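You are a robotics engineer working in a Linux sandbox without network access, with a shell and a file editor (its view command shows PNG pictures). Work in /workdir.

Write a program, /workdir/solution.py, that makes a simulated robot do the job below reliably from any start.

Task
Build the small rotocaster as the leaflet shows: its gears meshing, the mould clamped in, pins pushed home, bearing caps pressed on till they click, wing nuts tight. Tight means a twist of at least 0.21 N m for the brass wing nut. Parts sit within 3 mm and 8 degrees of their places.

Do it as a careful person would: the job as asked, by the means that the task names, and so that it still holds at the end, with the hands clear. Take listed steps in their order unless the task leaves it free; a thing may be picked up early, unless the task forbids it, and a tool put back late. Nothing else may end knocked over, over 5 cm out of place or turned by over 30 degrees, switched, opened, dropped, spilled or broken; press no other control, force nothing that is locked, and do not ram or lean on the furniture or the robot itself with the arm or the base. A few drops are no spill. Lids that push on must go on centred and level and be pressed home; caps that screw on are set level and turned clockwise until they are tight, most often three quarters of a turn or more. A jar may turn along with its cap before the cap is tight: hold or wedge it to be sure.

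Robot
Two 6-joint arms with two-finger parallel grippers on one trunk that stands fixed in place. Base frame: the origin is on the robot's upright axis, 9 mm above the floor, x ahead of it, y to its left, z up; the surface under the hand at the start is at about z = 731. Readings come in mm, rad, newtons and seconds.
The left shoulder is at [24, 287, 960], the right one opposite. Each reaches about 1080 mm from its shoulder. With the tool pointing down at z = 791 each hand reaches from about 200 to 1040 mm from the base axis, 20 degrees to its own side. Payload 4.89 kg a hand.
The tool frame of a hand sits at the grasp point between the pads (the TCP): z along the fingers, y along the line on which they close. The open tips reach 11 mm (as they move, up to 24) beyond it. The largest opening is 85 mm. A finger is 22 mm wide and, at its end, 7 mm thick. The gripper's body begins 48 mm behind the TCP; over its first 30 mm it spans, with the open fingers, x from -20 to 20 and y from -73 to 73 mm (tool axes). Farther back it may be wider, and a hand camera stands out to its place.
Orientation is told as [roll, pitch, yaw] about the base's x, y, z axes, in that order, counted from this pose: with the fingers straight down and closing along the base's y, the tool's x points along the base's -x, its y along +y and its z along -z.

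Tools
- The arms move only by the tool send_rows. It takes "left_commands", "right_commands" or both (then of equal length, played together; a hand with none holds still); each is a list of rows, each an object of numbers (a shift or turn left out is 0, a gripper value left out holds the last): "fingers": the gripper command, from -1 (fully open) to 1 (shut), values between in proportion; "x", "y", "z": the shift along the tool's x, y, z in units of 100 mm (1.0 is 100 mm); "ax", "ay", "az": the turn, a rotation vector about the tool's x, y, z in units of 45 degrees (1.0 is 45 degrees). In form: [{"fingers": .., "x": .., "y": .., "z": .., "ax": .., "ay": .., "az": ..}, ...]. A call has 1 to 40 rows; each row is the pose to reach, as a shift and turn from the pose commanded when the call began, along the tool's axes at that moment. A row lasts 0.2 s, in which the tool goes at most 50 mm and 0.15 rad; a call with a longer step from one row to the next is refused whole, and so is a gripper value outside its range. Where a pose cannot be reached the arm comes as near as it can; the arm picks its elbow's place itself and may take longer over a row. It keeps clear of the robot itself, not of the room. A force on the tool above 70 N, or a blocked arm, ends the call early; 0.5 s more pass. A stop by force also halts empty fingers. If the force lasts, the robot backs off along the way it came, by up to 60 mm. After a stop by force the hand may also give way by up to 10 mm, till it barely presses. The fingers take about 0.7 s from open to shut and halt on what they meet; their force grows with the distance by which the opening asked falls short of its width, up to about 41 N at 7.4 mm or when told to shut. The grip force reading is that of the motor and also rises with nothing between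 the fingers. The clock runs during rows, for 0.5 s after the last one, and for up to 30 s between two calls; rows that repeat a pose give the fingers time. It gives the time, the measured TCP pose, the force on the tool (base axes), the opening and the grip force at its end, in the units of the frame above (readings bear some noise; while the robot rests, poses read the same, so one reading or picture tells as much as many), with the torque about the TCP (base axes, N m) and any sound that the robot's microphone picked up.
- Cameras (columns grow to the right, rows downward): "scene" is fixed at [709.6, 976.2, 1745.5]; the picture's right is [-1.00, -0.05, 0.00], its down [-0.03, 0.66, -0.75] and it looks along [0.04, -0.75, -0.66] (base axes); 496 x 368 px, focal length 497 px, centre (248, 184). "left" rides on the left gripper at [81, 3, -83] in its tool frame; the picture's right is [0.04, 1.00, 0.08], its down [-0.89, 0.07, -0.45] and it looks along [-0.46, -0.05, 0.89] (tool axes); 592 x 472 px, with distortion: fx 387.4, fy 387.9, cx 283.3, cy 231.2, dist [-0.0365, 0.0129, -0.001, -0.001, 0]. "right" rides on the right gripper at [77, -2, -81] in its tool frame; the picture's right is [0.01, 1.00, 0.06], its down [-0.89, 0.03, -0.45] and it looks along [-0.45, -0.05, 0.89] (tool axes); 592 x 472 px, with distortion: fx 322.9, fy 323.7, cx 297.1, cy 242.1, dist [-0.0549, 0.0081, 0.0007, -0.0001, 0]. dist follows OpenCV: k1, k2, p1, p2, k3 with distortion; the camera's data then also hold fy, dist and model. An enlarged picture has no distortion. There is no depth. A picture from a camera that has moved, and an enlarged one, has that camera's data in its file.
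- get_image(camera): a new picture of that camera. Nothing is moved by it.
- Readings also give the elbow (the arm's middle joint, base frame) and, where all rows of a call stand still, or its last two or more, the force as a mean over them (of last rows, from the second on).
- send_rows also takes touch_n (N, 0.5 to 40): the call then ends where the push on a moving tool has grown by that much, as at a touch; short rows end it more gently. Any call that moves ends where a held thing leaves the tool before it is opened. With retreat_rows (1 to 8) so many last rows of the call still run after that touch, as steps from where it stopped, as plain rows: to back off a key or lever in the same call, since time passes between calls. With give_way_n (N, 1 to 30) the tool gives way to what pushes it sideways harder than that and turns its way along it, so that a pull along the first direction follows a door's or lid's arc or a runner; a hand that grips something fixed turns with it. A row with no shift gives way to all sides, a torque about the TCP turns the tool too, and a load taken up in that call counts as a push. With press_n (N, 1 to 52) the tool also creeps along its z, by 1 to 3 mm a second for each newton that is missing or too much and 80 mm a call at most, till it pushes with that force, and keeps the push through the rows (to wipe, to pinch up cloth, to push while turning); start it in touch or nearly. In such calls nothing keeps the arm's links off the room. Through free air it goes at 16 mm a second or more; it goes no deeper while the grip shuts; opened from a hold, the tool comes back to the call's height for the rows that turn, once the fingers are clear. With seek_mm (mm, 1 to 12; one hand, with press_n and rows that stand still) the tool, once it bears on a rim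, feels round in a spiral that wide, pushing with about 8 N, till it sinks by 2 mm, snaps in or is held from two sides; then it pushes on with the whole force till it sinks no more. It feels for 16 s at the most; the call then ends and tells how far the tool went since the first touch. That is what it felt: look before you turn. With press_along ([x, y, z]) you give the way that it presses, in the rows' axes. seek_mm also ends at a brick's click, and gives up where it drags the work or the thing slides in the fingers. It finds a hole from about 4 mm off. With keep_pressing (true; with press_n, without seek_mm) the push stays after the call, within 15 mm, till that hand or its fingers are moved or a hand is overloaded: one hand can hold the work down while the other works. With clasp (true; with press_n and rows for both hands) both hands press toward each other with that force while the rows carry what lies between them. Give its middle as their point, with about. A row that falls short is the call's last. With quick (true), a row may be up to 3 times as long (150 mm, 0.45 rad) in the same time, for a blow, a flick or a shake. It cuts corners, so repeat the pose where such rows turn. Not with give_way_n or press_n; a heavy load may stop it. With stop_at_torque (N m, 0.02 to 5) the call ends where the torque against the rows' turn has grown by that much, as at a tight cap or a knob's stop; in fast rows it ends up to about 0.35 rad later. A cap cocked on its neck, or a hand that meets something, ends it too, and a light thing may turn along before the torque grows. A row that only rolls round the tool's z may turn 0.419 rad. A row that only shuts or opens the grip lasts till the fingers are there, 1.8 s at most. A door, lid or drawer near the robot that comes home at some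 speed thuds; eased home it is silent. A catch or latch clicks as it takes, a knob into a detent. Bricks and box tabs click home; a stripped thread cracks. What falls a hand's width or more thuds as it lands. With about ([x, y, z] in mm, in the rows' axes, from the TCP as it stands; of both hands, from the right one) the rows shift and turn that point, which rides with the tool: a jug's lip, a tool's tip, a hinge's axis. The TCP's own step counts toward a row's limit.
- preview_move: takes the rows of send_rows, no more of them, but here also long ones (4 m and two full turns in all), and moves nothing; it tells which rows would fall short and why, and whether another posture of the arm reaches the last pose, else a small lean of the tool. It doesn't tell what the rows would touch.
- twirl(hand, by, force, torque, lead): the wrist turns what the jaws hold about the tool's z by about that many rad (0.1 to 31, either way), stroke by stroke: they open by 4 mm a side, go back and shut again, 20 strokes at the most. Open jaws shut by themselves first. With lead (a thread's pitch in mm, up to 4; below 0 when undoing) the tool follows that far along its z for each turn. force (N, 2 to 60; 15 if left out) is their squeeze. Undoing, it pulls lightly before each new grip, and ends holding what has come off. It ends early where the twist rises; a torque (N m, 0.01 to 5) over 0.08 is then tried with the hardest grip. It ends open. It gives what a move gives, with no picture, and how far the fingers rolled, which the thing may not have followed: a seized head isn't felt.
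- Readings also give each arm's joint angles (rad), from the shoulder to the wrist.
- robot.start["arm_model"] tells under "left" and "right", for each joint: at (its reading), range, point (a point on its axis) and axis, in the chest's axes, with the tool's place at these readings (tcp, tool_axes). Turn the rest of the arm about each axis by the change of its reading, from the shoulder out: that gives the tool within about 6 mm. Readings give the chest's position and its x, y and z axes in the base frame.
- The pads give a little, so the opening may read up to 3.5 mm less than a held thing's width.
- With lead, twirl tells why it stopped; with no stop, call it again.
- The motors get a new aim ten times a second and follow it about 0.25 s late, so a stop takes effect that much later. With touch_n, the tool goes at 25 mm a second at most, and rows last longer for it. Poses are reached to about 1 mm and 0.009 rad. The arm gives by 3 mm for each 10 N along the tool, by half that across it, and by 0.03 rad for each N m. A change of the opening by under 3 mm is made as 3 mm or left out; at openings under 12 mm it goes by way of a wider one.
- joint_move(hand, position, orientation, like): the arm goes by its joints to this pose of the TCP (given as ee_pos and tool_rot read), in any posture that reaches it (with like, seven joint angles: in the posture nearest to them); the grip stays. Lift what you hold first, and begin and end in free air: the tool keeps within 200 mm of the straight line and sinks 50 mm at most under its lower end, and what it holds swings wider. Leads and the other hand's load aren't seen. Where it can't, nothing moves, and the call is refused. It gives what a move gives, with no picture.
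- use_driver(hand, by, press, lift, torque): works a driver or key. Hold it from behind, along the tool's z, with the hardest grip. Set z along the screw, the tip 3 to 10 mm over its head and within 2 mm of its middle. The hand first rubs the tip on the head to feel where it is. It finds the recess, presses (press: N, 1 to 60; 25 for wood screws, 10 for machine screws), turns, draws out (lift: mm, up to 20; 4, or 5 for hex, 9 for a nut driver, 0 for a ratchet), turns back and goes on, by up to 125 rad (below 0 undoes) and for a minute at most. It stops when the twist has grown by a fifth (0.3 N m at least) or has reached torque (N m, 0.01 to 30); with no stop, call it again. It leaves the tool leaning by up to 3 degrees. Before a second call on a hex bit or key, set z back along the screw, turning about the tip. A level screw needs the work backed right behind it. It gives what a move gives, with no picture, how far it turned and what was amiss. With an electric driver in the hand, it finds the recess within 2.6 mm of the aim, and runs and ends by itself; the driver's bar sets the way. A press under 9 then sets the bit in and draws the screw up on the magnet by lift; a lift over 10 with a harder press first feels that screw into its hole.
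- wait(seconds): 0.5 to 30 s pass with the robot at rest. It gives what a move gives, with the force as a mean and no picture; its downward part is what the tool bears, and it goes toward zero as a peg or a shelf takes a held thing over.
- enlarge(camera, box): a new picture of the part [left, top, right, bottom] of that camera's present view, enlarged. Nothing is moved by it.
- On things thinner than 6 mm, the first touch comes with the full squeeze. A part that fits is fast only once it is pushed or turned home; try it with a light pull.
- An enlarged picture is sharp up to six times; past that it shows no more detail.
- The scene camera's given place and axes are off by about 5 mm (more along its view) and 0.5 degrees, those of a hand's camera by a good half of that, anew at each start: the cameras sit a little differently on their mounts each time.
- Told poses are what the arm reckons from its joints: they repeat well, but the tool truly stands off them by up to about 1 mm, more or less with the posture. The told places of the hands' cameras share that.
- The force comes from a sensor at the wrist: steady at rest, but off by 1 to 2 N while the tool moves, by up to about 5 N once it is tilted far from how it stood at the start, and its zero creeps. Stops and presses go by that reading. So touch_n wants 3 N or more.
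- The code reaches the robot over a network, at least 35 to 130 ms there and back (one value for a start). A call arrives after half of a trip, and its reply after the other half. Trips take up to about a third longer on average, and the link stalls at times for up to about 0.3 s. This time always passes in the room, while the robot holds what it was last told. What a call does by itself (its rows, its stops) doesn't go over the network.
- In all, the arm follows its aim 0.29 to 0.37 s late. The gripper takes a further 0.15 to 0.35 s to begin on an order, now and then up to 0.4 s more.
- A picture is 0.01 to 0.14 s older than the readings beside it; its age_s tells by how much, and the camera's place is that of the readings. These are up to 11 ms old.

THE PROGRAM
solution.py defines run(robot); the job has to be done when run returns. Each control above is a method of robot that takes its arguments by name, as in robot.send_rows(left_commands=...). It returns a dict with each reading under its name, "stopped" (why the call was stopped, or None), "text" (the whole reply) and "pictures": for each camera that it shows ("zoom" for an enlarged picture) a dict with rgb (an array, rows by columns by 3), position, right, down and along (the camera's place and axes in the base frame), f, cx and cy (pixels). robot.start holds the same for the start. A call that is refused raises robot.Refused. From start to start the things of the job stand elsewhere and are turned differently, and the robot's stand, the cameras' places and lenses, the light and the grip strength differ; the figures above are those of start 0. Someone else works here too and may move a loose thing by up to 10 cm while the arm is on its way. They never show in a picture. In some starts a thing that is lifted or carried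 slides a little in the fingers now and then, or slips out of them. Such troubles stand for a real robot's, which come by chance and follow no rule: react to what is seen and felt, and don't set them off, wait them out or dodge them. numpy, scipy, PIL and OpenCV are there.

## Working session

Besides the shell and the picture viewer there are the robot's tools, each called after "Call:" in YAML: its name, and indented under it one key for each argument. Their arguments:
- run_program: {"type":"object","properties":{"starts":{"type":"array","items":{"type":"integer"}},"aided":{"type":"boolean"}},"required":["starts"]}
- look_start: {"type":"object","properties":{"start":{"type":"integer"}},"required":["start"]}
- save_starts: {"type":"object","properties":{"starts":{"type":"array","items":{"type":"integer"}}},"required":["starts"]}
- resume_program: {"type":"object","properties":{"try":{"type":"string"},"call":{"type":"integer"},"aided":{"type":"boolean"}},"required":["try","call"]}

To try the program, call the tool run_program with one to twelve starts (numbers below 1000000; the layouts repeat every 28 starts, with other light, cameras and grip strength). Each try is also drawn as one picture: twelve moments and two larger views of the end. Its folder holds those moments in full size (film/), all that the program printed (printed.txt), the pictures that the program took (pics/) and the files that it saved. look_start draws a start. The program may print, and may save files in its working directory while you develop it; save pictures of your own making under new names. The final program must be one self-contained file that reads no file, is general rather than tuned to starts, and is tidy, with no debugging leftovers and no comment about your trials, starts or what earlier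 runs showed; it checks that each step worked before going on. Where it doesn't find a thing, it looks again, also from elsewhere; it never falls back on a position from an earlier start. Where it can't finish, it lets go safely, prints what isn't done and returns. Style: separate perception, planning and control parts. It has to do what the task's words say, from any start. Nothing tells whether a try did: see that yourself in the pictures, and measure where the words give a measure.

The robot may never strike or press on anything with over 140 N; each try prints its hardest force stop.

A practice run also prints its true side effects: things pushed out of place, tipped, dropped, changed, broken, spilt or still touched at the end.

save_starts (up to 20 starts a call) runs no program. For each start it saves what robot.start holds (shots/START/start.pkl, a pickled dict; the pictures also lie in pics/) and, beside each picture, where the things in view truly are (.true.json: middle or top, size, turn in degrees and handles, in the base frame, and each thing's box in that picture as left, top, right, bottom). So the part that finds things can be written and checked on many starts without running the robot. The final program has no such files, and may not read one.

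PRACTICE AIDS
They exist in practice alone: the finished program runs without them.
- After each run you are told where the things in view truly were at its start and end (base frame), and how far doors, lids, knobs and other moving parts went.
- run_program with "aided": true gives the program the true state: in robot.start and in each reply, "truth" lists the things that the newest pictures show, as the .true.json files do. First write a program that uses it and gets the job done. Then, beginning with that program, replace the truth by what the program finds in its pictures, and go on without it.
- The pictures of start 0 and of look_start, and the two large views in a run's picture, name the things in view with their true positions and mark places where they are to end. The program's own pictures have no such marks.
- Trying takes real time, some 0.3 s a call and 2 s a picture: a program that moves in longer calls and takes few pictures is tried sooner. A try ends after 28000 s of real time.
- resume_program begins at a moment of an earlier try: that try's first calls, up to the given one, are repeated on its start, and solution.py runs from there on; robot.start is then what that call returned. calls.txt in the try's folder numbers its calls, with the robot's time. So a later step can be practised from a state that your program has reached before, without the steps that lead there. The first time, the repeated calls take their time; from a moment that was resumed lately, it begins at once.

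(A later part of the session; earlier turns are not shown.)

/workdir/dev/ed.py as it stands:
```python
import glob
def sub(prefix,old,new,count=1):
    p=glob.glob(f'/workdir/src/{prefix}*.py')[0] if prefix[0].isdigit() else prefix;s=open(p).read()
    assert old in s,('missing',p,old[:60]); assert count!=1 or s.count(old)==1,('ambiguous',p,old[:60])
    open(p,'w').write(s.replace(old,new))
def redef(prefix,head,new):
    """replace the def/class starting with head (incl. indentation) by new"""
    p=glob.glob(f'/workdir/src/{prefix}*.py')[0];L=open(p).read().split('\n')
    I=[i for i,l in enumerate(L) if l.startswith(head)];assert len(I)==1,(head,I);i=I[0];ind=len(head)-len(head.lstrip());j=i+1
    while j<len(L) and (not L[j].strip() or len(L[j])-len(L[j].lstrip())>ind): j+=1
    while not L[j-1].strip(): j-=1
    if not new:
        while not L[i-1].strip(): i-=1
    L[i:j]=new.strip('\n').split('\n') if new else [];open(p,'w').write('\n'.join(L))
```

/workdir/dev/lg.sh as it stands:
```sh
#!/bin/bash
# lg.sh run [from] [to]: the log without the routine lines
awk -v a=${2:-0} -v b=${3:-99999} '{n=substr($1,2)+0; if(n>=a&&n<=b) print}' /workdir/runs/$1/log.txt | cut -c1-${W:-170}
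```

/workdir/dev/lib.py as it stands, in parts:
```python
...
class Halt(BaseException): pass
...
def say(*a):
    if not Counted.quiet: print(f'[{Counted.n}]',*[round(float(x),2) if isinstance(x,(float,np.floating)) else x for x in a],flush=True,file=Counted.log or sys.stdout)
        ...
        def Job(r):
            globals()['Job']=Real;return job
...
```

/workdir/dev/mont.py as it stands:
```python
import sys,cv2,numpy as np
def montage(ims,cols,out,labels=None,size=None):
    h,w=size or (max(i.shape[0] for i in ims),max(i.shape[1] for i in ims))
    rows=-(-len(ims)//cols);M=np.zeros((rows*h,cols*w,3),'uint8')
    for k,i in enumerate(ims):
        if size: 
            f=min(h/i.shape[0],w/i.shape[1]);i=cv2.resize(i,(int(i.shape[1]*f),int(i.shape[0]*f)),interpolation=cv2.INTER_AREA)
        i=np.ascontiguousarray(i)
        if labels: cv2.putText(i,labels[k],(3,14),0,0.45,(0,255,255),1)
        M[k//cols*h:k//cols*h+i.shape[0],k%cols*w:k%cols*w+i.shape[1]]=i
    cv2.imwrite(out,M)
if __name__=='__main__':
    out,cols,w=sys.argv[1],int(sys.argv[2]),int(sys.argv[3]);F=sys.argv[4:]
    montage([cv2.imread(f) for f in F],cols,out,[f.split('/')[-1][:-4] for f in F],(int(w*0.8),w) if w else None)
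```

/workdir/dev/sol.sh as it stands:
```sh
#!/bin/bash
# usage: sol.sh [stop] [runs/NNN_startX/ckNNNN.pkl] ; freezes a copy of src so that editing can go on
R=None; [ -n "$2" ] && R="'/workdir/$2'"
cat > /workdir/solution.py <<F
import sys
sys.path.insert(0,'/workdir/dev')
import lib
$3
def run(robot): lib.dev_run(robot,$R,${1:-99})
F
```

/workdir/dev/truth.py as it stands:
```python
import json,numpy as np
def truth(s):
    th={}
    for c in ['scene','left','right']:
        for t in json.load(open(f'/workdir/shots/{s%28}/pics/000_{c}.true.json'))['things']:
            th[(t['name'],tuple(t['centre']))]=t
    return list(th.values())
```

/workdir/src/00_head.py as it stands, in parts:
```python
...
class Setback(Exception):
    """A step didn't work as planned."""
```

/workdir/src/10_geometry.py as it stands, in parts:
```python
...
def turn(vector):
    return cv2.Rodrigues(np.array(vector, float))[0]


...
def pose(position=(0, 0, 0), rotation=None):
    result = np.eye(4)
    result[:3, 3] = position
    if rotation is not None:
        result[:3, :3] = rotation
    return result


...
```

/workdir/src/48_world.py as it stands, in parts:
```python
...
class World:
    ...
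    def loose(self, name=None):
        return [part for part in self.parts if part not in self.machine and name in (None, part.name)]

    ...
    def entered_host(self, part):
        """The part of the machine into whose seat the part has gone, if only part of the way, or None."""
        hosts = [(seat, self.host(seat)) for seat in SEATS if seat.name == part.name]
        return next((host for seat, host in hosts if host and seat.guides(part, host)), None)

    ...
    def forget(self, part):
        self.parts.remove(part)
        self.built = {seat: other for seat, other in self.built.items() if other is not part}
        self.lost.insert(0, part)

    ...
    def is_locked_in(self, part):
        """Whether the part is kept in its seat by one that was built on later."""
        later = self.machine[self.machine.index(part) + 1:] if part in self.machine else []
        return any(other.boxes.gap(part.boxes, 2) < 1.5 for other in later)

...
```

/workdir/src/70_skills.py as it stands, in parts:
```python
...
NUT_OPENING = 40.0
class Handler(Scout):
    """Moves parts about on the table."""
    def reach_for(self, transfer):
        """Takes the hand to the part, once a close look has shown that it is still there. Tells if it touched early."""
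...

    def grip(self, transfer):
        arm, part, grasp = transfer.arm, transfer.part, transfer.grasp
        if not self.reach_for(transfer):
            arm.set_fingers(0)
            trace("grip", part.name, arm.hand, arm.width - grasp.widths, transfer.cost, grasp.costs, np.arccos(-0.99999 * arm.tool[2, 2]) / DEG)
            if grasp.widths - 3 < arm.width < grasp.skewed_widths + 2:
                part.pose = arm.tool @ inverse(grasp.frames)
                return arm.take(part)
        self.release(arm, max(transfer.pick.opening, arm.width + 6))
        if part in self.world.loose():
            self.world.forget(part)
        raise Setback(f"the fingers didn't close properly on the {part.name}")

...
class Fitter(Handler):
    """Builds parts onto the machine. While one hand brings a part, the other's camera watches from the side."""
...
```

```bash
cd /workdir; ls tmp | tr '\n' ' '; echo; for d in runs/0{22,31,41,46,48,51,52,53}_*; do echo -n "$d:$(ls $d | wc -l) "; done | tr ' ' '\n' | awk -F'[/_:]' '{a[$2]+=$4} END{for(k in a) print k,a[k]}' | sort; cp solution.py /tmp/sol_keep.py; python3 dev/build.py | grep -v "unused name"; cmp solution.py /tmp/sol_keep.py && echo "src builds the same file"; cp solution.py tmp/solution_053.py; rm -rf tmp/src_053; cp -r src tmp/src_053; cat dev/lib.py; du -sh /workdir runs shots tmp
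```

```text
a.png a.txt b.png b.txt built.py c.png cad.pkl col.pkl d1.txt d2.txt det_022_start1.pkl det_022_start12.pkl det_022_start13.pkl det_022_start20.pkl det_023_start34.pkl det_023_start35.pkl det_023_start36.pkl det_023_start38.pkl det_023_start43.pkl det_023_start56.pkl det_024_start45.pkl det_024_start46.pkl det_024_start49.pkl det_024_start52.pkl det_024_start54.pkl det_024_start64.pkl det_025_start58.pkl det_025_start59.pkl det_025_start60.pkl det_025_start65.pkl det_025_start67.pkl det_025_start70.pkl e.py fail22.pkl fail70b.pkl final.py job_031_start103.pkl job_031_start105.pkl leaf0.png leaf1.png leaf2.png leaf3.png leafall.png m0.png m1.png mem.txt mount7.pkl sol.py src_022 src_024 src_025 src_026 src_031 src_036 src_038 src_040 src_041 src_042 src_045 src_046 src_048 src_049 src_051 src_053 world0.pkl world11.pkl world12.pkl world14.pkl world16.pkl world2.pkl world20.pkl world22.pkl world25.pkl world27.pkl world3.pkl world6.pkl 
022 366
031 24
041 0
046 0
048 0
051 0
052 0
053 0
unused __getitem__
3191 lines
src builds the same file
import glob,pickle,sys,time,os,json,traceback
sys.path.insert(0,'/workdir/dev')
for _f in sorted(glob.glob(os.environ.get('SRC','/workdir/src')+'/*.py')): exec(compile(open(_f).read(),_f,'exec'))
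from mont import montage
from truth import truth
np.set_printoptions(suppress=True,linewidth=160,precision=2)
cv2.setNumThreads(1)
T0=time.time()
class Counted:
    """robot wrapper that counts calls"""
    n=0;t=0;stop=99;live=False;text='';log=None;setbacks=[];hook=None;quiet=False
    def __init__(s,r): s.r=r;s.start=r.start;s.Refused=r.Refused;Counted.live=True;Counted.log=open('log.txt','w')
    def __getattr__(s,k):
        if k.startswith('_'): raise AttributeError(k)
        def f(**a):
            if Counted.hook: Counted.hook(k,a)
            o=getattr(s.r,k)(**a);Counted.n+=1;Counted.t=o.get('t',Counted.t);Counted.text=o['text'];return o
        return f
    def __reduce__(s): return (int,())
class Halt(BaseException): pass
def overlay(v,parts):
    im=v.rgb[...,::-1].copy()
    for p in parts:
        P,_=visible_edges(v,p,parts,min(-q.boxes.reach(-Z) for q in parts))
        for u in v.project(apply(p.pose,P)): cv2.circle(im,tuple((u*16).astype(int).tolist()),12,(255,0,255),-1,cv2.LINE_AA,4)
    return im
def say(*a):
    if not Counted.quiet: print(f'[{Counted.n}]',*[round(float(x),2) if isinstance(x,(float,np.floating)) else x for x in a],flush=True,file=Counted.log or sys.stdout)
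def trace(*a):
    a=list(a)
    if a[0]=='reply':
        if 'out of reach' in a[3]: say('SHORT',' '.join(l for l in a[3].split('\n') if 'reach' in l or 'joint angles' in l or 'ee_pos' in l or 'tool_rot' in l))
        if not (a[2] or a[1] and 'as was asked' not in a[1] and 'torque' not in a[1]): return
        a=[(a[1] or '')[:90],a[2].split('\n')[0]]
    if a[0]=='mark':
        Counted.mark=a[1];return
    if a[0]=='dump':
        if Counted.live: pickle.dump(a[1:],open(f'd{Counted.n:04d}.pkl','wb'))
        return
    if a[0]=='route':
        _,w,arm,goal,opening,route=a
        if route: return
        s=Surroundings(w,arm);a=['no route',arm.hand,s.gap(arm.aim,opening),s.gap(goal,opening),goal[:3,3]]
    if a[0]=='seek': a=['seek',' '.join(l for l in a[1].split('\n') if not l.startswith(('left_','right_','chest','t:')))[:300]]
    if a[0]=='setback': Counted.setbacks.append(f'{Counted.n}:{a[1]}'[:60]);a=['SETBACK',a[1]]
    if a[0]=='checkpoint':
        j=a[1];k=len(j.world.built) if j.world else -1;Counted.job=j
        if Counted.live: pickle.dump((j,Counted.n),open(f'ck{Counted.n:04d}.pkl','wb'))
        say(f'== built {k} t {Counted.t:.0f} real {time.time()-T0:.0f}',*(j.world.missing() if j.world else []))
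        if k>=Counted.stop: raise Halt
        return
    for i,x in enumerate(a):
        if isinstance(x,list) and x and isinstance(x[0],View):
            if Counted.live:
                n=f'v{Counted.n:04d}';cv2.imwrite(n+'.jpg',np.hstack([cv2.resize(overlay(v,a[i+1]),(640,510),interpolation=cv2.INTER_AREA) for v in x]))
            a[i:]=[]
            break
    say(*a)
def dev_run(robot,resume=None,stop=99):
    global Job
    Counted.stop=stop;robot=Counted(robot);Real=Job
    if resume:
        job,Counted.n=pickle.load(open(resume,'rb'));upgrade(job);job.rig.robot=robot
        def Job(r):
            globals()['Job']=Real;return job
    try:
        run(robot)
        if getattr(Counted,'recheck',0) and not Counted.job.left_to_do():
            say('RECHECK');j=Counted.job;j.tight_nuts=[];j.work();j.withdraw()
    except Halt: pass
    except Exception:
        say(traceback.format_exc());print('CRASH',traceback.format_exc()[-400:])
    print(f'calls {Counted.n} t {Counted.t:.0f} real {time.time()-T0:.0f} setbacks {len(Counted.setbacks)}')
def seat_no(k): return SEATS[k]
Seat.__reduce__=lambda s:(seat_no,(SEATS.index(s),))
def upgrade(j):
    w=j.world
    if w and not hasattr(w,'lane'):
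        t=w.table;w.lane=[];t.strangers=[Boxes.of([s]) for s in t.strangers];c=np.percentile(np.nonzero(t.top)[1],(25,75)).astype(int);e=t.grid.position(np.c_[t.top.argmax(0)[c]-.5,c]);t.edge=pose(np.r_[e.mean(0),w.floor],turn(-np.arctan2(*(e[1]-e[0]))*Z))
    if w and not hasattr(w,'works_at_edge'): w.works_at_edge=False
    if not hasattr(j,'centrings'): j.centrings=0
    return j
9.8G	/workdir
```

```bash
cd /workdir; cat > solution.py <<'E'
import cv2, numpy as np
def run(robot):
    s=robot.start
    print({k:s[k] for k in s if k.endswith(('width','ee_pos','tool_rot','force','torque'))})
    ims=[]
    for cam in ('left','right'):
        ims.append(cv2.resize(robot.get_image(camera=cam)['pictures'][cam]['rgb'],(700,558)))
    for cam in ('left','right'):
        ims.append(cv2.resize(robot.enlarge(camera=cam,box=[170,240,420,440])['pictures']['zoom']['rgb'],(700,558)))
    cv2.imwrite('look.png',np.vstack([np.hstack(ims[:2]),np.hstack(ims[2:])])[...,::-1])
E
grep -n '"wing nut": Kind' -A10 src/20_*.py; grep -n "wing nut" src/20_*.py | tail -2; grep -n "def confirm" -A22 src/48_*.py
```

```text
109:    "wing nut": Kind(
110-        2, [rod((0, 0, 0), Z, 7, 13.8, "brass", 1), rod((0, 0, 0), Z, 7, 6.6)]
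111-        + both_sides(lambda s: [box((9.3 * s, 14.2 * s), 3.4, (9, 15), "brass", 0.3),
112-                                rough(box((5.9 * s, 12.3 * s), 3.4, (2, 13), "brass", 0, turn(0.6 * s * Y)))]),
113-        [Pinch((0, 0, 4), Y, 13.8, 0, 0), Pinch((10, 0, 11), Y, 3.4, 1.5, 2), Pinch((0, 0, 12), X, 28.4, 3, 0),
114-         Pinch((0, 5, 3.5), Z, 7, 4, 2)],
115-        (HALF_TURN,), 1.2),
116-}
117-
118-
119-@lru_cache(maxsize=64)
206:        if self.name == "wing nut":
250:    *(Seat("wing nut", "inner frame", (0, -47 * s, 64), 7.4, play=(0.3, 0.3, 0.7, 0.01, 0.01, 9)) for s in SIDES),
211:    def confirm(self, part, view):
212-        """Fits a part that hasn't been tipped to a close view. A loose one that it doesn't show is forgotten."""
213-        if part in self.machine or self.entered_host(part):
214-            if not self.locate_machine([view]) and part is self.base:
215-                raise Setback("the base isn't where it was")
216-            return
217-        quality, seen = fitted_nearby(part, [view], self.besides(part))
218-        trace("confirm", part.name, quality, [view], [seen])
219-        if quality < LEAST_QUALITY:
220-            self.forget(part)
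221-            raise Setback(f"the {part.name} isn't where it was")
222-        part.pose = seen.pose
223-
224-    def measure(self, part, guesses, own, other):
225-        """Fits the machine and a part at it to both hands' views, and tells whether both were seen well.
226-
227-        The arms differ a little on where things are, so the other hand's camera may shift for this once.
228-        """
229-        views, camera = [own, other], other.camera
230-        self.straighten()
231-        before = {known: known.pose for known in self.parts}
232-        for is_retry in (False, True):
233-            other.camera = replace(camera)
```

Call:
resume_program:
  try: "053_start209"
  call: 820

```text
start 209: the simulator could not run this start; take another
```

```bash
cd /workdir; cp tmp/solution_053.py solution.py; ls runs | tail -2
```

```text
053_start220
054_start209
```

```bash
cd /workdir; dev/sol.sh 99; sed -n 196,253p src/20_*.py; sed -n 224,251p src/48_*.py; grep -n "def guesses_in_seat" -A16 src/*.py | cut -d- -f3-
```

```text
    rotation: np.ndarray = field(default_factory=lambda: np.eye(3))
    nose: tuple = (0, 0, 0)
    backing: tuple = None
    play: tuple = (0.7, 0.7, 0.2, 0.015, 0.015, 0.02)

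    def frame(self, host):
        return host.pose @ pose(np.multiply(self.position, host.scale), self.rotation)

    def poses(self, part, host):
        """The poses in which the part may go in; a nut may start at any angle."""
        if self.name == "wing nut":
            return [self.frame(host) @ pose(rotation=turn(angle * DEG * Z)) for angle in range(0, 360, 30)]
        return part.same_poses(self.frame(host))

    def direction(self, host):
        return self.frame(host)[:3, :3] @ self.way

    def mouth(self, host):
        return apply(self.frame(host), (self.nose - self.way * self.depth) * host.scale)

    def offset(self, part, host):
        """The part's shift and turn from its place, in the seat's axes."""
        frame = self.frame(host)
        nearest = part.at(frame).nearest_pose(part.same_poses(part.pose))
        return difference(inverse(frame) @ nearest, np.eye(4))

    def excess(self, part, host):
        off = self.offset(part, host)
        return off - np.clip(off, np.negative(self.play), self.play)

    def holds(self, part, host, leeway=1.0):
        """Whether the part is home."""
        off = self.excess(part, host) / leeway
        return norm(cross(off[:3], self.way)) < 2 and -1.3 < off[:3] @ self.way < 4 and norm(off[3:]) < 5 * DEG

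    def guides(self, part, host):
        """Whether the part has gone in, at least part of the way."""
        off = self.excess(part, host)
        return (norm(cross(off[:3], self.way)) < 2 + self.depth / 10 and abs(off[:3] @ self.way) < self.depth - 1
                and norm(cross(off[3:], self.way)) < 8 * DEG)


# The leaflet's steps, in its order.
SEATS = [
    *(Seat("upright", "base", (145 * s, 0, 20), 34, play=(0.7, 0.7, 0.1, 0.03, 0.03, 0.02)) for s in SIDES),
    *(Seat("pin", "base", (166 * s, 0, 41), 40, -X, rotation, (-40, 0, 0), (-166 * s, 0, 41), (0.5, 2, 2, 9, 0.1, 0.1))
      for s, rotation in zip(SIDES, (np.eye(3), HALF_TURN))),
    *(Seat("rest", "base", (50 * s, 0, 9), 11, play=(0.7, 0.7, 0.1, 0.005, 0.06, 0.01)) for s in SIDES),
    Seat("outer frame", "base", (0, 0, 117.5), 16, play=(2.5, 1.5, 0.3, 0.03, 0.003, 0.01)),
    *(Seat("long cap", "upright", (0, 0, 116), 10) for s in SIDES),
    Seat("inner frame", "outer frame", (0, 0, 0), 21, play=(0.7, 1.5, 0.3, 0.005, 0.03, 0.01)),
    *(Seat("short cap", "outer frame", (0, -72 * s, 24), 10) for s in SIDES),
    Seat("mould", "inner frame", (0, 0, 6), 6, play=(1.2, 1.2, 0.1, 0.005, 0.005, 0.03)),
    Seat("clamp bar", "inner frame", (0, 0, 52), 19.4, play=(1, 1, 0.2, 0.02, 0.015, 0.02)),
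    *(Seat("wing nut", "inner frame", (0, -47 * s, 64), 7.4, play=(0.3, 0.3, 0.7, 0.01, 0.01, 9)) for s in SIDES),
    Seat("crank", "outer frame", (156.5, 0, 12), 19.5, -X, backing=(-166, 0, 41), play=(0.5, 1, 1, 0.14, 0.04, 0.04)),
]
AXLE_SEAT = next(seat for seat in SEATS if seat.name == "outer frame")
    def measure(self, part, guesses, own, other):
        """Fits the machine and a part at it to both hands' views, and tells whether both were seen well.

        The arms differ a little on where things are, so the other hand's camera may shift for this once.
        """
        views, camera = [own, other], other.camera
        self.straighten()
        before = {known: known.pose for known in self.parts}
        for is_retry in (False, True):
            other.camera = replace(camera)
            cameras = {other.camera: (1, 1, 1, 0.002, 0.002, 0.002)}
            if is_retry:
                self.locate_machine(views)
            machine = Guess(self.machine, (3, 3, 1, 0.003, 0.003, 0.02))
            fit([machine], views, self.parts, np.geomspace(3 if is_retry else 8, 1.5, 6), self.floor, cameras)
            if machine.agreement > 0.7:
                break
        self.follow_frames(views)
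        part.pose = best_guess(guesses, views, self.besides(part), self.floor)
        guess = Guess([part], (1, 1, 1, 0.02, 0.02, 0.02))
        rest = [Guess([known], (0.5, 0.5, 0.5, 0.005, 0.005, 0.005)) for known in self.machine]
        fit([guess, *rest], views, self.parts, (1.5, 1.5, 1.2, 1, 0.8, 0.6), self.floor, cameras)
        trace("measure" + "!" * is_retry, round(100 * machine.agreement), *[f"{g.parts[0].name[0]}{g.agreement * 100:.0f}" for g in [guess, *rest] if g.sought > 20 or g is guess], views, [part, *self.machine])
        if guess.agreement > 0.45 and sum(known.evidence for known in rest) > 0:
            return True
        for known, frame in before.items():
            known.pose = frame
        return False
src/45_search.py:234:def guesses_in_seat(part, seat, host):
    """Yields guesses, with how far to look for their edges, for a part that has been left in its seat."""
    doubt = (0.5, 0.5, 3, 0.01, 0.01, 0.3) if seat.name == "wing nut" else (2, 2, 2, 0.1, 0.1, 0.1)
    home = part.nearest_pose(seat.poses(part, host))
    for count in range(150):
        off = DICE.uniform(-1, 1, 6) * np.minimum(seat.play, 1.6) * (count > 1)
        short = DICE.uniform(0, seat.depth + 2) * (count > 15 and count % 4 > 0)
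        frame = shifted(home @ small_pose(off), -short * seat.direction(host))
        yield Guess([part.at(frame)], doubt), (2, 4, 6)[count % 3]


def best_guess(guesses, views, known, floor):
    """Fits guesses for one part in turn till one is good enough, and gives the best one's pose."""
    best = (-1, None)
    for count, (guess, span) in enumerate(guesses):
        fit([guess], views, known, np.geomspace(span, 0.8, 9), floor)
        quality = guess.agreement * (0.5 + 0.5 * colour_match(guess.parts[0], views, known))
```

Call:
run_program:
  starts: [209]

```text
start 209: the program ran to its end; ended at 1896 s after 1128 calls; force stops 0; side effects: none; picture: runs/055_start209/film.png
truly, at the start (base frame, mm): caster base middle [869.0, -34.0, 774.0], turned -95.0 degrees; caster upright middle [979.0, -493.0, 808.0], turned 10.0 degrees; locking pin middle [648.0, 123.0, 757.0], turned -87.0 degrees; loading rest middle [749.0, -443.0, 800.0], turned -16.0 degrees; caster upright middle [918.0, -264.0, 808.0], turned 154.0 degrees; locking pin middle [705.0, 120.0, 757.0], turned 20.0 degrees; loading rest middle [843.0, -421.0, 800.0], turned 11.0 degrees; outer frame middle [794.0, 283.0, 765.0], turned -7.0 degrees; inner frame middle [632.0, -339.0, 782.0], turned -11.0 degrees; trial mould middle [1092.0, -329.0, 770.0], turned 10.0 degrees; clamp bar middle [628.0, -113.0, 755.0], turned -57.0 degrees; caster crank middle [840.0, 426.0, 759.0], turned 19.0 degrees; long bearing cap middle [722.0, -137.0, 756.0], turned -107.0 degrees; long bearing cap middle [666.0, 41.0, 756.0], turned 21.0 degrees; short bearing cap middle [732.0, -75.0, 756.0], turned 143.0 degrees; short bearing cap middle [739.0, 0.0, 756.0], turned 95.0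 degrees
truly, at the end (base frame, mm): caster base middle [764.0, -76.0, 774.0], turned -106.0 degrees; caster upright middle [728.0, -206.0, 826.0], turned 74.0 degrees; locking pin middle [805.0, 67.0, 786.0], turned -8.0 degrees; loading rest middle [752.0, -121.0, 808.0], turned -106.0 degrees; caster upright middle [800.0, 55.0, 826.0], turned -106.0 degrees; locking pin middle [725.0, -219.0, 786.0], turned -7.0 degrees; loading rest middle [777.0, -31.0, 808.0], turned 74.0 degrees; outer frame middle [756.0, -64.0, 875.0], turned 75.0 degrees; inner frame middle [751.0, -72.0, 892.0], turned 75.0 degrees; trial mould middle [764.0, -72.0, 886.0], turned 75.0 degrees; clamp bar middle [763.0, -76.0, 913.0], turned -106.0 degrees; caster crank middle [837.0, 83.0, 867.0], turned 165.0 degrees; long bearing cap middle [728.0, -206.0, 884.0], turned -106.0 degrees; long bearing cap middle [800.0, 55.0, 884.0], turned -106.0 degrees; short bearing cap middle [828.0, -94.0, 889.0], turned -105.0 degrees; short bearing cap middle [699.0, -58.0, 889.0], turned 74.0 degrees
Once more: the wing nut isn't home.
Once more: the wing nut isn't home.
The rotocaster is built.
calls 1128 t 1896 real 3020 setbacks 2
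```

```bash
cd /workdir; cp tmp/solution_053.py solution.py; R=$(ls runs | tail -1); echo $R; W=170 dev/lg.sh $R | grep -v "review\|machine" | sed -n '/built 14/,$p'
```

```text
055_start209
[533] == built 14 t 922 real 947
[537] confirm wing nut 0.78
[540] grip wing nut right -0.69 1.74 1.5 0.49
[541] drawn [0.46 0.62 0.67] False
[545] measure 85 w91 o87 i92 s92 m81 c90
[545] line up [ 0.63 -0.44 13.67] [ 0.31  0.24 -0.29]
[552] measure 86 w92 o84 i94 s94 m81 c87
[552] line up [-0.2  -0.03 -0.13] [-0.03 -0.1   0.3 ]
[553] in [-0.39 -0.12  5.38]
[584] measure 84 w94 o89 i94 s94 m86 c90
[584] seated wing nut [ 0.22 -0.1   2.15] [ -0.36  -0.23 -43.84]
[584] SETBACK the wing nut isn't home
[584] == built 14 t 1046 real 1079
[593] grip wing nut right -0.69 1.72 1.5 0.42
[610] measure 82 w93 u88 o94 l93 i81 s97 c76
[610] seated wing nut [ 0.16 -0.03  1.13] [ -0.32  -0.16 -77.73]
[610] == built 15 t 1104 real 1133
[614] confirm wing nut 0.79
[617] grip wing nut left -0.69 2.2 1.83 0.35
[618] drawn [ 0.1  -0.28  0.85] False
[623] measure 88 w89 o92 l90 i88 s96 m85 c92
[623] line up [-2.61  0.98 13.22] [ 2.41  0.7  -0.01]
[629] measure 89 w92 o92 l94 i92 s94 m81 c92
[629] line up [ 0.14 -0.46 -0.17] [ 0.13 -0.23  0.11]
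[634] measure 89 w90 o92 l95 i88 s96 m81 c89
[634] line up [-0.1  -0.44 -0.38] [-2.64 -0.32  0.09]
[638] measure 89 w92 o92 l94 i92 s96 m85 c90
[638] line up [ 0.32  0.18 -0.07] [1.95 0.33 0.07]
[639] in [ 0.96 -0.52  5.17]
[669] measure! 70 w94 o88 i85 s97 m89 c89 w78
[669] seated wing nut [0.59 0.05 2.04] [ -0.16   0.65 -78.62]
[669] SETBACK the wing nut isn't home
[669] == built 15 t 1230 real 1288
[671] no route right 18.0 -105.95 [ 721.72  -62.15 1001.37]
[678] grip wing nut right -0.69 1.71 1.5 0.59
[695] measure 81 w96 o89 i91 s91 m83 c94
[695] seated wing nut [ 0.17 -0.01  0.89] [ -0.39   0.04 -40.79]
[695] == built 16 t 1300 real 1361
[702] seek left joints allow a turn about the tool's z of: [2.967, -2.967]
[702] touching [-1.56 -0.29  8.64]
[707] grip wing nut right -0.69 1.71 1.5 0.38
[737] twists [0.03 0.05 0.04 0.04 0.05 0.04 0.05 0.05 0.04 0.06 0.05 0.07 0.06 0.06 0.07 0.06 0.08 0.08]
[756] twists [0.07 0.08 0.07 0.08 0.07 0.08 0.08 0.08 0.09 0.08 0.1  0.11 0.11 0.1  0.1  0.14 0.12 0.13]
[778] twists [0.13 0.11 0.15 0.13 0.15 0.16 0.2  0.18 0.19 0.18 0.2  0.18 0.22 0.2  0.21 0.2  0.24 0.24]
[797] twists [0.03 0.09 0.18 0.22 0.26 0.27 0.26 0.28 0.3  0.31 0.29 0.34 0.34 0.36 0.35 0.33 0.32 0.36]
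[813] twists [0.   0.14 0.26 0.31 0.34 0.38 0.37 0.39 0.4  0.41 0.43 0.4  0.44 0.45 0.49]
[815] touched [-1.32 -0.19  9.86]
[819] measure! 72 w95 i88 s88 m77 c90 w89
[819] seated wing nut [ 0.04 -0.61  0.06] [  0.09   0.26 -84.31]
[819] == built 16 t 1476 real 1815
[826] seek left joints allow a turn about the tool's z of: [2.967, -2.967]
[826] touching [-1.33 -0.15  9.06]
[831] grip wing nut right -0.69 1.72 1.5 0.53
[853] twists [0.09 0.07 0.07 0.07 0.07 0.07 0.07 0.08 0.09 0.08 0.09 0.1  0.1  0.09 0.09 0.09 0.09 0.09]
[872] twists [0.08 0.09 0.09 0.1  0.1  0.09 0.09 0.1  0.11 0.1  0.1  0.09 0.1  0.09 0.13 0.09 0.1  0.1 ]
[891] twists [0.08 0.11 0.14 0.12 0.09 0.09 0.13 0.08 0.1  0.1  0.1  0.1  0.09 0.1  0.11 0.1  0.09 0.13]
[913] twists [0.11 0.1  0.09 0.13 0.1  0.12 0.12 0.12 0.13 0.09 0.11 0.11 0.1  0.12 0.09 0.12 0.11 0.12]
[932] twists [0.09 0.11 0.1  0.12 0.12 0.1  0.11 0.11 0.18 0.13 0.17 0.15 0.13 0.14 0.13 0.13 0.15 0.14]
[951] twists [0.11 0.13 0.17 0.14 0.15 0.15 0.15 0.16 0.18 0.15 0.16 0.17 0.18 0.16 0.17 0.14 0.17 0.19]
[970] twists [0.07 0.14 0.14 0.16 0.19 0.15 0.2  0.18 0.19 0.17 0.2  0.18 0.22 0.19 0.22 0.19 0.23 0.24]
[989] twists [0.08 0.15 0.2  0.2  0.2  0.18 0.21 0.18 0.2  0.18 0.19 0.19 0.2  0.22 0.18 0.21 0.22 0.21]
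[1011] twists [0.14 0.14 0.18 0.22 0.21 0.25 0.29 0.27 0.26 0.19 0.21 0.21 0.22 0.19 0.27 0.23 0.27 0.33]
[1030] twists [0.07 0.17 0.25 0.26 0.27 0.23 0.25 0.24 0.27 0.3  0.25 0.27 0.26 0.29 0.28 0.26 0.26 0.29]
[1049] twists [0.13 0.21 0.27 0.26 0.3  0.33 0.31 0.27 0.29 0.36 0.39 0.39 0.36 0.36 0.35 0.33 0.33 0.35]
[1068] twists [0.06 0.2  0.31 0.33 0.35 0.31 0.32 0.34 0.36 0.35 0.42 0.44 0.42 0.4  0.42 0.4  0.41 0.44]
[1079] twists [0.1  0.25 0.36 0.44 0.42 0.43 0.44 0.48 0.47 0.51]
[1081] touched [-1.32 -0.41 10.19]
[1085] measure 74 w95 o91 i94 s97 m78 c92
[1085] seated wing nut [ 0.68 -0.02 -0.01] [-0.09  0.61 28.31]
[1085] == built 16 t 1813 real 2948
[1089] confirm crank 0.69
[1092] grip crank left -0.11 3.11 2.5 0.34
[1093] drawn [-0.24 -0.09  1.28] False
[1097] measure 87 c89 b86 u88 p93 o82 l94
[1097] line up [ 3.88 14.87  0.71] [ 1.78  0.73 -0.04]
[1102] measure 91 c92 b89 u89 p94 o88 l95
[1102] line up [-0.43  0.58  0.04] [-0.25 -0.17 -0.14]
[1105] measure 90 c91 b93 u88 p91 o90 l93
[1105] line up [-0.04 -0.24 -0.04] [ 0.12  0.05 -0.15]
[1108] in [-0.17 -0.22  0.74]
[1114] measure 89 c93 b90 u87 p91 o92 l92
[1114] seated crank [0.35 0.25 0.04] [ 6.38 -0.48  0.2 ]
[1114] == built 17 t 1866 real 2998
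[1125] frames off [0.21 0.74 0.  ]
[1125] == built 17 t 1887 real 3014
```

```bash
cd /workdir; sed -n 1,210p src/48_*.py
```

```text
# ======================================================================================================================
# Perception: what is known of the table and the parts on it
# ======================================================================================================================

WORK_AREA = (np.array([430.0, -1000]), np.array([1350.0, 1000]))


class World:
    """The table and the parts.

    The machine is the base and the parts that have been built into their seats. The site is where it is to stand.
    Lost parts are kept as they were last known. The lane is room that is being cleared.
    """

    def __init__(self, cameras, views):
        heights = []
        for camera in cameras:
            learn_colours(camera, views)
            specks, colours = calibrate(camera, views)
            heights.extend(specks[likeness(colours, camera, "table") > 0.5, 2])
        self.table = TableMap(WORK_AREA, np.percentile(heights, 22), views, [])
        self.base = base = find_base(np.percentile(heights, 22), self.table, views)
        base.pose = max(base.same_poses(base.pose), key=lambda frame: frame[1, 0])
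        self.floor, self.site, self.works_at_edge = base.pose[2, 3], base.pose, False
        self.parts, self.built, self.moved, self.lost, self.lane = [base], {}, [], [], []
        self.add_standing(views)
        guesses = [Guess([part], (5, 5, 3, 1e-5, 1e-5, 0.1)) for part in self.parts]
        fit(guesses, views, self.parts, (3, 2, 2, 1.5, 1.2, 1), scale_doubt=0.01,
            cameras={camera: (2, 2, 2, 0.004, 0.004, 0.004) for camera in cameras})
        self.floor = np.median([-part.boxes.reach(-Z) for part in self.parts])
        self.add_standing(views)
        self.table = TableMap(WORK_AREA, self.floor, views, self.parts)

    @property
    def scale(self):
        return self.base.scale

    @property
    def machine(self):
        return [self.base, *self.built.values()]

    def loose(self, name=None):
        return [part for part in self.parts if part not in self.machine and name in (None, part.name)]

    def besides(self, *parts):
        return [part for part in self.parts if part not in parts]

    def missing(self):
        """The names of the parts whose places aren't known, once for each."""
        names = [part.name for part in self.parts]
        return [name for name, kind in KIT.items() for _ in range(kind.count - names.count(name))]

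    def host(self, seat):
        """The part of the machine that bears the seat; of two alike, the one that was built on in the same turn."""
        hosts = [self.built.get(other) for other in SEATS if other.name == seat.host] or [self.base]
        return hosts[[other for other in SEATS if other.name == seat.name].index(seat) % len(hosts)]

    def entered_host(self, part):
        """The part of the machine into whose seat the part has gone, if only part of the way, or None."""
        hosts = [(seat, self.host(seat)) for seat in SEATS if seat.name == part.name]
        return next((host for seat, host in hosts if host and seat.guides(part, host)), None)

    def obstacles(self, without=(), with_table=True):
        """Boxes round all things. The room before the table is kept out of too, till it is needed."""
        table = Boxes.of([box((0 if self.works_at_edge else -450, 900), 2400, (-100, 0))])
        table = table.moved(shifted(self.table.edge, -100 * Z * (not with_table)))
        return Boxes.join([table, *self.table.strangers, *(part.boxes for part in self.besides(*without))])

    def has_room_for(self, part):
        """Whether the part is over the table and doesn't reach into a known one."""
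        points = apply(part.pose, part.shape.faces[0] - 1.5 * part.shape.faces[1])
        inside = [other.shape.contains(apply(inverse(other.pose), points)) for other in self.parts]
        return self.table.holds(part.centre) and np.any([*inside, points[:, 2] < self.floor - 2], 0).mean() < 0.08

    def forget(self, part):
        self.parts.remove(part)
        self.built = {seat: other for seat, other in self.built.items() if other is not part}
        self.lost.insert(0, part)

    def forget_doubtful(self, name=None):
        """Forgets the loose parts of a name, and those that have fallen over or lie at the base, to find them anew."""
        for part in self.loose():
            is_doubtful = part.name == name or not part.is_upright or part.boxes.gap(self.base.boxes) < 8
            if is_doubtful and not self.entered_host(part):
                self.forget(part)

    def add_standing(self, views):
        """Adds those of the missing parts that stand upright on the table."""
        for name in dict.fromkeys(self.missing()):
            blank, count = Part(name, self.scale, np.eye(4)), self.missing().count(name)
            for quality, part in find_standing(blank, count, self.floor, self.table, views, self.parts):
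                if quality > LEAST_QUALITY and self.has_room_for(part) and name in self.missing():
                    self.parts.append(part)

    def spot(self, name, views, place):
        """What looks most like a missing part round a place, in any attitude, or None."""
        blank = Part(name, self.scale, np.eye(4))
        area = place[:2] - 260, np.minimum(place[:2] + 260, FARTHEST_REACH)
        shape, clues = blank.shape, [Clues(view, self, self.parts) for view in views]
        frames = likely_poses(shape, random_poses(shape, clues, area, self.floor), clues, self.floor)
        frames = [*likely_poses(shape, varied(shape, frames, CUBE_TURNS), clues, self.floor), *frames]
        frames = [frame for frame in frames if self.table.holds(blank.at(frame).centre)] or frames
        frames += [lost.pose for lost in self.lost if lost.name == name]
        quality, _, part = best_free_fit(blank, frames, views, self.parts, self.floor)
        trace("spot", name, quality, _, part.centre, views, [part])
        return part if quality > 0.8 * LEAST_QUALITY else None

    def add_stray(self, part, views):
        """Adds a spotted part if close views bear it out. A part that it seems to have knocked aside is forgotten."""
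        quality, _, part = best_free_fit(part, [part.pose], views, self.parts, self.floor)
        for other in self.besides(self.base):
            if (quality > 2 * LEAST_QUALITY and other.boxes.gap(part.boxes, 1) < -3 and not self.is_locked_in(other)
                    and fitted_freely(other, views, [part, *self.besides(other)], self.floor)[0] < 0.6 * quality):
                self.forget(other)
        trace("stray", part.name, quality, _, part.centre - self.floor * Z, part.pose[2, :3], self.has_room_for(part), views, [part])
        if quality > 1.2 * LEAST_QUALITY and self.has_room_for(part):
            last = next((lost for lost in self.lost if lost.name == part.name), part.at(np.eye(4)))
            part.pose = last.nearest_pose(part.lookalike_poses(part.pose))
            self.parts.append(part)
            self.table.strangers = [boxes for boxes in self.table.strangers
                                    if norm(boxes.corners - part.centre).max() > part.shape.radius + 110
                                    or boxes.gap(part.boxes, 1) > 0]

    def straighten(self):
        """Takes out of the machine's measured poses what the play in its seats can't account for."""
        offsets = {seat: seat.offset(self.built[seat], self.host(seat)).clip(np.negative(seat.play), seat.play)
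                   for seat in SEATS if seat in self.built and self.host(seat)}
        yaw = np.arctan2(self.base.pose[1, 0], self.base.pose[0, 0])
        self.base.pose = pose(np.r_[self.base.pose[:2, 3], self.floor], turn(yaw * Z))
        for seat, off in offsets.items():
            self.built[seat].pose = seat.frame(self.host(seat)) @ small_pose(off)

    def load_of(self, host):
        """A part of the machine with all that is built onto it."""
        return [host] + [load for seat, part in self.built.items() if self.host(seat) is host
                         for load in self.load_of(part)]

    def fit_as_one(self, parts, frames, views, doubt, spans):
        """Fits parts that move as one from poses of the first, till one is good enough. Gives the best guess."""
        best, most = None, -np.inf
        for frame in frames:
            guess = Guess([part.at(frame @ inverse(parts[0].pose) @ part.pose) for part in parts], doubt, frame[:3, :3])
            fit([guess], views, self.besides(*parts) + guess.parts, spans, self.floor)
            score = guess.evidence - 0.5 * norm(guess.parts[0].corners - parts[0].corners).max()
            best, most = (guess, score) if score > most else (best, most)
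            if best.agreement > 0.72 or most == 0:
                break
        if best.agreement > 0.45:
            for part, seen in zip(parts, best.parts):
                part.pose = seen.pose
        return best

    def likely_bases(self, views):
        """Yields the base's pose, and then the poses round about that the views speak for."""
        yield self.base.pose
        places = [(inverse(self.base.pose) @ part.pose, solid) for part in self.machine for solid in part.shape.solids]
        whole = Shape([replace(solid, centre=apply(frame, solid.centre), axes=frame[:3, :3] @ solid.axes)
                       for frame, solid in places if not solid.is_rod], spacing=8)
        steps = DICE.normal(0, (100, 100, 0, 0, 0, 0.5), (5000, 6)) * DICE.random((5000, 1))
        frames = varied(whole, [self.base.pose], turns(steps[:, 3:]), steps[:, :3])
        clues = [Clues(view, self, self.loose()) for view in views]
        yield from likely_poses(whole, frames, clues, self.floor - 1, (1, 1, 0, 0, 0, 0.5))

    def follow_frames(self, views):
        """Finds how each frame, with all that is built onto it, has moved within its play."""
        for seat, part in self.built.items():
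            if part.name.endswith("frame"):
                steps = [share * step for step in np.diag(seat.play) for share in (-0.7, 0.7, -1.4, 1.4)]
                starts = [part.pose] + [part.pose @ small_pose(step) for step in steps]
                self.fit_as_one(self.load_of(part), starts, views, seat.play, (2, 1.5, 1))

    def locate_machine(self, views):
        """Fits the machine as a whole, with what is on its way in. Tells whether it was found, or is hardly in view."""
        entering = {part: (host, inverse(host.pose) @ part.pose)
                    for part in self.loose() if (host := self.entered_host(part))}
        self.straighten()
        trace("mark", self.base.pose)
        found = self.fit_as_one([*self.machine, *entering], self.likely_bases(views), views, LEVEL_DOUBT,
                                np.geomspace(8, 1.5, 6))
        trace("machine", found.agreement, found.sought, difference(self.base.pose, Counted.mark))
        self.follow_frames(views)
        for part, (host, place) in entering.items():
            part.pose = host.pose @ place
        return found.agreement > 0.45 or found.sought < 150

    def recheck(self, part, views):
        """Forgets a part if the views show that it is gone. Gives its new pose if they show well that it has moved."""
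        quality, shown, seen = fitted_freely(part, views, self.besides(part), self.floor)
        moved = norm(seen.corners - part.corners).mean()
        if shown > 0.5: trace("review", part.name, quality, shown, moved)
        if shown > 0.5 and quality < 0.6 * LEAST_QUALITY:
            trace("gone", part.name, quality, shown, views, [part])
            self.forget(part)
        return seen.pose if shown > 0.8 and quality > 1.5 * LEAST_QUALITY and moved > 3 else None

    def is_locked_in(self, part):
        """Whether the part is kept in its seat by one that was built on later."""
        later = self.machine[self.machine.index(part) + 1:] if part in self.machine else []
        return any(other.boxes.gap(part.boxes, 2) < 1.5 for other in later)

    def review(self, views):
        """Brings all that is known up to date with good views."""
        if not self.locate_machine(views):
            raise Setback("the machine isn't where it was")
        for part in self.loose() + self.machine[:0:-1]:
            if not self.is_locked_in(part) and (frame := self.recheck(part, views)) is not None:
                part.pose = frame
                self.built = {seat: other for seat, other in self.built.items()
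                              if other is not part or not self.host(seat) or seat.holds(part, self.host(seat), 1.5)}
```

```bash
cd /workdir; cat src/65_*.py; grep -n "def best_guess" -A16 src/45_*.py | cut -d- -f2-
```

```text
# ======================================================================================================================
# Control: going places and looking
# ======================================================================================================================

# Poses of the left tool, mirrored for the right one, from which the table is looked over: place and told angles.
SURVEY = [
    (735, 140, 1090, 0, 10, 0), (835, 150, 1055, 0, -3, 0), (840, 400, 1055, 0, -3, 0), (840, 650, 1055, 0, -3, 0),
    (735, 650, 1090, 0, 10, 0), (735, 390, 1090, 0, 10, 0), (640, 330, 980, 0, -45, 0), (740, 330, 990, 0, 0, 95),
    (760, 330, 990, 0, 0, 160), (740, 400, 990, -15, 0, -90), (760, 260, 1000, 25, 15, 0),
]


def survey(rig):
    """Looks the table over with both hands' cameras."""
    views = []
    for stop in SURVEY:
        ways = {}
        for arm in rig.arms:
            side = arm.model.side
            x, y, z, *angles = np.multiply(stop, (1, side, 1, side * DEG, DEG, side * DEG))
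            goal = tool_down((x, y, z), *angles)
            ways[arm] = glide(arm.model, arm.aim, goal) + [goal] * 3
        if rig.follow(ways):
            raise Setback("an arm was stopped while the table was looked over")
        views += [arm.look() for arm in rig.arms]
    return views


class Scout:
    """Takes the arms from place to place, and keeps what is known of the parts up to date."""

    def __init__(self, arms, world):
        self.arms, self.world = arms, world

    def try_travel(self, arm, goal, opening=None, roundabout=True):
        """Takes the arm to the goal if there is a clear way, and tells whether there was."""
        route = Surroundings(self.world, arm).route(goal, opening, roundabout)
        trace("route", self.world, arm, goal, opening, route)
        if route and (stopped := arm.follow(route, opening, rest=2)):
            raise Setback(f"the {arm.hand} arm was stopped on its way: {stopped}")
        return bool(route)

    def park(self, arm):
        goal = parking_pose(arm, self.world.floor)
        return norm(difference(goal, arm.aim)) < 5 or self.try_travel(arm, goal)

    def make_room(self, arm, tool):
        """Takes the other arm away if this one would come near it at a pose."""
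        if arm.body(tool).gap(arm.other.body(), MARGIN) < MARGIN:
            self.park(arm.other)

    def travel(self, arm, goal, opening=None):
        """Takes the arm to the goal; unless there is a plain way, the other arm is first taken away."""
        if not self.try_travel(arm, goal, opening, roundabout=False):
            self.park(arm.other)
            if not self.try_travel(arm, goal, opening):
                raise Setback(f"there is no clear way for the {arm.hand} arm")

    def face(self, arm, focus, distance, worth):
        """Takes the arm's camera to a good place to see a point from, and tells whether it got there."""
        poses = viewing_poses(self.world, arm, focus, distance, worth)
        return any(self.try_travel(arm, tool) for tool in itertools.islice(poses, 6))

    def look_round(self, focus, spread, distance, count=3):
        """Views from several sides of what lies within a spread about a point."""
        arm = min(self.arms, key=lambda arm: norm(arm.model.root - focus))
        self.park(arm.other)
        views, corners = [], focus + spread * np.r_[np.eye(3), -np.eye(3)]
        while len(views) < count:
            worth = searching_worth(self.world, focus, spread / 2, [view.eye for view in views])
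            if not self.face(arm, focus, distance, worth):
                break
            views.append(arm.look(corners))
        return views

    def search(self, name, place):
        """Looks for a missing part round a place, and then closely at what seems to be it."""
        world = self.world
        views = self.look_round(np.r_[place[:2], world.floor + 35], 250, 400)
        trace("dump", world, name, place, views)
        if len(views) > 1:
            world.review(views)
            if part := world.spot(name, views, place):
                top = np.r_[part.centre[:2], part.boxes.reach(Z) - 2]
                world.add_stray(part, self.look_round(top, 1.3 * part.shape.radius, 200 + part.shape.radius) or views)

    def inspect(self):
        """Looks the machine over from all sides."""
        self.world.review(self.look_round(self.world.base.centre + 90 * Z, 220, 400, count=4))

    def keep_track(self):
        """Glances about with both cameras, and looks for the parts that have gone, round where they were last."""
        world, views, sought = self.world, [arm.look() for arm in self.arms], []
        for part in world.loose():
            world.recheck(part, views)
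        if not world.locate_machine(views):
            self.inspect()
        while part := next((lost for lost in world.lost if lost not in sought), None):
            sought.append(part)
            if part.name in world.missing() and len(sought) < 8:
                self.search(part.name, part.centre)
        world.lost = [part for part in world.lost if part.name in world.missing()]

    def search_all_over(self, name):
        """Looks for a missing part in one place after another, and tells whether it was found."""
        count = len(self.world.loose(name))
        for place in self.world.table.spread_places():
            self.search(name, place)
            if len(self.world.loose(name)) > count:
                return True
        return False
245:def best_guess(guesses, views, known, floor):
    """Fits guesses for one part in turn till one is good enough, and gives the best one's pose."""
    best = (-1, None)
    for count, (guess, span) in enumerate(guesses):
        fit([guess], views, known, np.geomspace(span, 0.8, 9), floor)
        quality = guess.agreement * (0.5 + 0.5 * colour_match(guess.parts[0], views, known))
        best = max(best, (quality, guess.parts[0].pose), key=lambda entry: entry[0])
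        if count > 6 and best[0] > 0.8 - count / 300:
            break
    return best[1]


def find_standing(blank, count, floor, table, views, known, scale_doubt=1e-9):
    """What may be so many parts like the blank that stand upright on the table, as (quality, part), best first."""
    masks = {view: open_pixels(view, known) for view in views}
    found = []
    for part in likely_places(blank, floor, table, masks):
```

```bash
cd /workdir/dev; cat > /tmp/e1.py <<'E'
from ed import *
sub("70",'''    def grip(self, transfer):
        arm, part, grasp = transfer.arm, transfer.part, transfer.grasp
        if not self.reach_for(transfer):
''','''    def grip(self, transfer):
        """Closes the fingers on the part, or else has it sought anew. A nut on its stud may be caught by its wings."""
        world, arm, part, grasp = self.world, transfer.arm, transfer.part, transfer.grasp
        widest = NUT_OPENING if part.name == "wing nut" and world.entered_host(part) else grasp.skewed_widths + 2
        if not self.reach_for(transfer):
''')
sub("70",'''            if grasp.widths - 3 < arm.width < grasp.skewed_widths + 2:''','''            if grasp.widths - 3 < arm.width < widest:''')
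sub("70",'''        if part in self.world.loose():
            self.world.forget(part)
        raise Setback(f"the fingers''','''        if part is not world.base and not world.is_locked_in(part):
            world.forget(part)
        raise Setback(f"the fingers''')
E
PYTHONPATH=. python3 /tmp/e1.py
cat > inj.py <<'E'
"""spoils what is known of the nuts before they are tightened; ends each tightening at once"""
import lib, numpy as np
errs=[('turn',90),('turn',50),('miss',0)]
old=lib.Job.tighten
def tighten(self,seat):
    if not errs: raise lib.Halt
    kind,a=errs.pop(0);nut=self.world.built[seat]
    lib.say('INJECT',kind,a)
    if kind=='turn': nut.pose=nut.pose@lib.pose(rotation=lib.turn(a*lib.DEG*lib.Z))
    else:
        old_reach=lib.Handler.reach_for
        def once(s,t):
            lib.Handler.reach_for=old_reach;old_reach(s,t);return True
        lib.Handler.reach_for=once
    old_screw=lib.Fitter.screw
    lib.Fitter.screw=lambda s,arm,seat,angle: old_screw(s,arm,seat,1.0)
    try: old(self,seat)
    finally: lib.Fitter.screw=old_screw
lib.Job.tighten=tighten
E
cd ..; dev/sol.sh 99 runs/055_start209/ck0695.pkl "import inj"
```

```text
(no output)
```

Call:
resume_program:
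  try: "055_start209"
  call: 695

```text
start 209: the program ran to its end; ended at 2690 s after 546 calls; force stops 0; side effects: none; picture: runs/056_start209/film.png
truly, at the start (base frame, mm): caster base middle [869.0, -34.0, 774.0], turned -95.0 degrees; caster upright middle [979.0, -493.0, 808.0], turned 10.0 degrees; locking pin middle [648.0, 123.0, 757.0], turned -87.0 degrees; loading rest middle [749.0, -443.0, 800.0], turned -16.0 degrees; caster upright middle [918.0, -264.0, 808.0], turned 154.0 degrees; locking pin middle [705.0, 120.0, 757.0], turned 20.0 degrees; loading rest middle [843.0, -421.0, 800.0], turned 11.0 degrees; outer frame middle [794.0, 283.0, 765.0], turned -7.0 degrees; inner frame middle [632.0, -339.0, 782.0], turned -11.0 degrees; trial mould middle [1092.0, -329.0, 770.0], turned 10.0 degrees; clamp bar middle [628.0, -113.0, 755.0], turned -57.0 degrees; caster crank middle [840.0, 426.0, 759.0], turned 19.0 degrees; long bearing cap middle [722.0, -137.0, 756.0], turned -107.0 degrees; long bearing cap middle [666.0, 41.0, 756.0], turned 21.0 degrees; short bearing cap middle [732.0, -75.0, 756.0], turned 143.0 degrees; short bearing cap middle [739.0, 0.0, 756.0], turned 95.0 degrees
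truly, at the end (base frame, mm): caster base middle [764.0, -76.0, 774.0], turned -106.0 degrees; caster upright middle [728.0, -206.0, 826.0], turned 74.0 degrees; locking pin middle [805.0, 68.0, 786.0], turned -9.0 degrees; loading rest middle [751.0, -121.0, 808.0], turned -106.0 degrees; caster upright middle [801.0, 54.0, 826.0], turned -106.0 degrees; locking pin middle [724.0, -219.0, 786.0], turned -8.0 degrees; loading rest middle [777.0, -31.0, 808.0], turned 75.0 degrees; outer frame middle [756.0, -64.0, 875.0], turned 74.0 degrees; inner frame middle [752.0, -72.0, 892.0], turned 74.0 degrees; trial mould middle [764.0, -73.0, 886.0], turned 74.0 degrees; clamp bar middle [764.0, -77.0, 913.0], turned -106.0 degrees; caster crank middle [840.0, 426.0, 759.0], turned 19.0 degrees; long bearing cap middle [728.0, -206.0, 884.0], turned -106.0 degrees; long bearing cap middle [801.0, 54.0, 884.0], turned -106.0 degrees; short bearing cap middle [829.0, -94.0, 889.0], turned -105.0 degrees; short bearing cap middle [699.0, -57.0, 889.0], turned 74.0 degrees
Once more: a wing nut didn't get tight.
Once more: the wing nut has shifted.
Once more: the fingers didn't close properly on the wing nut.
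Once more: the wing nut wasn't found.
Once more: the wing nut wasn't found.
Once more: there is no way to get the wing nut to its seat.
Once more: there is no way to get the wing nut to its seat.
Once more: there is no way to get the wing nut to its seat.
Once more: there is no way to get the wing nut to its seat.
Once more: the right arm was stopped on its way: out of reach.
Stopped: there is no way to get the wing nut to its seat.
Not done: fit the wing nut, fit the wing nut, tighten a wing nut, tighten a wing nut, fit the crank, check the machine.
calls 1241 t 2690 real 2298 setbacks 11
```

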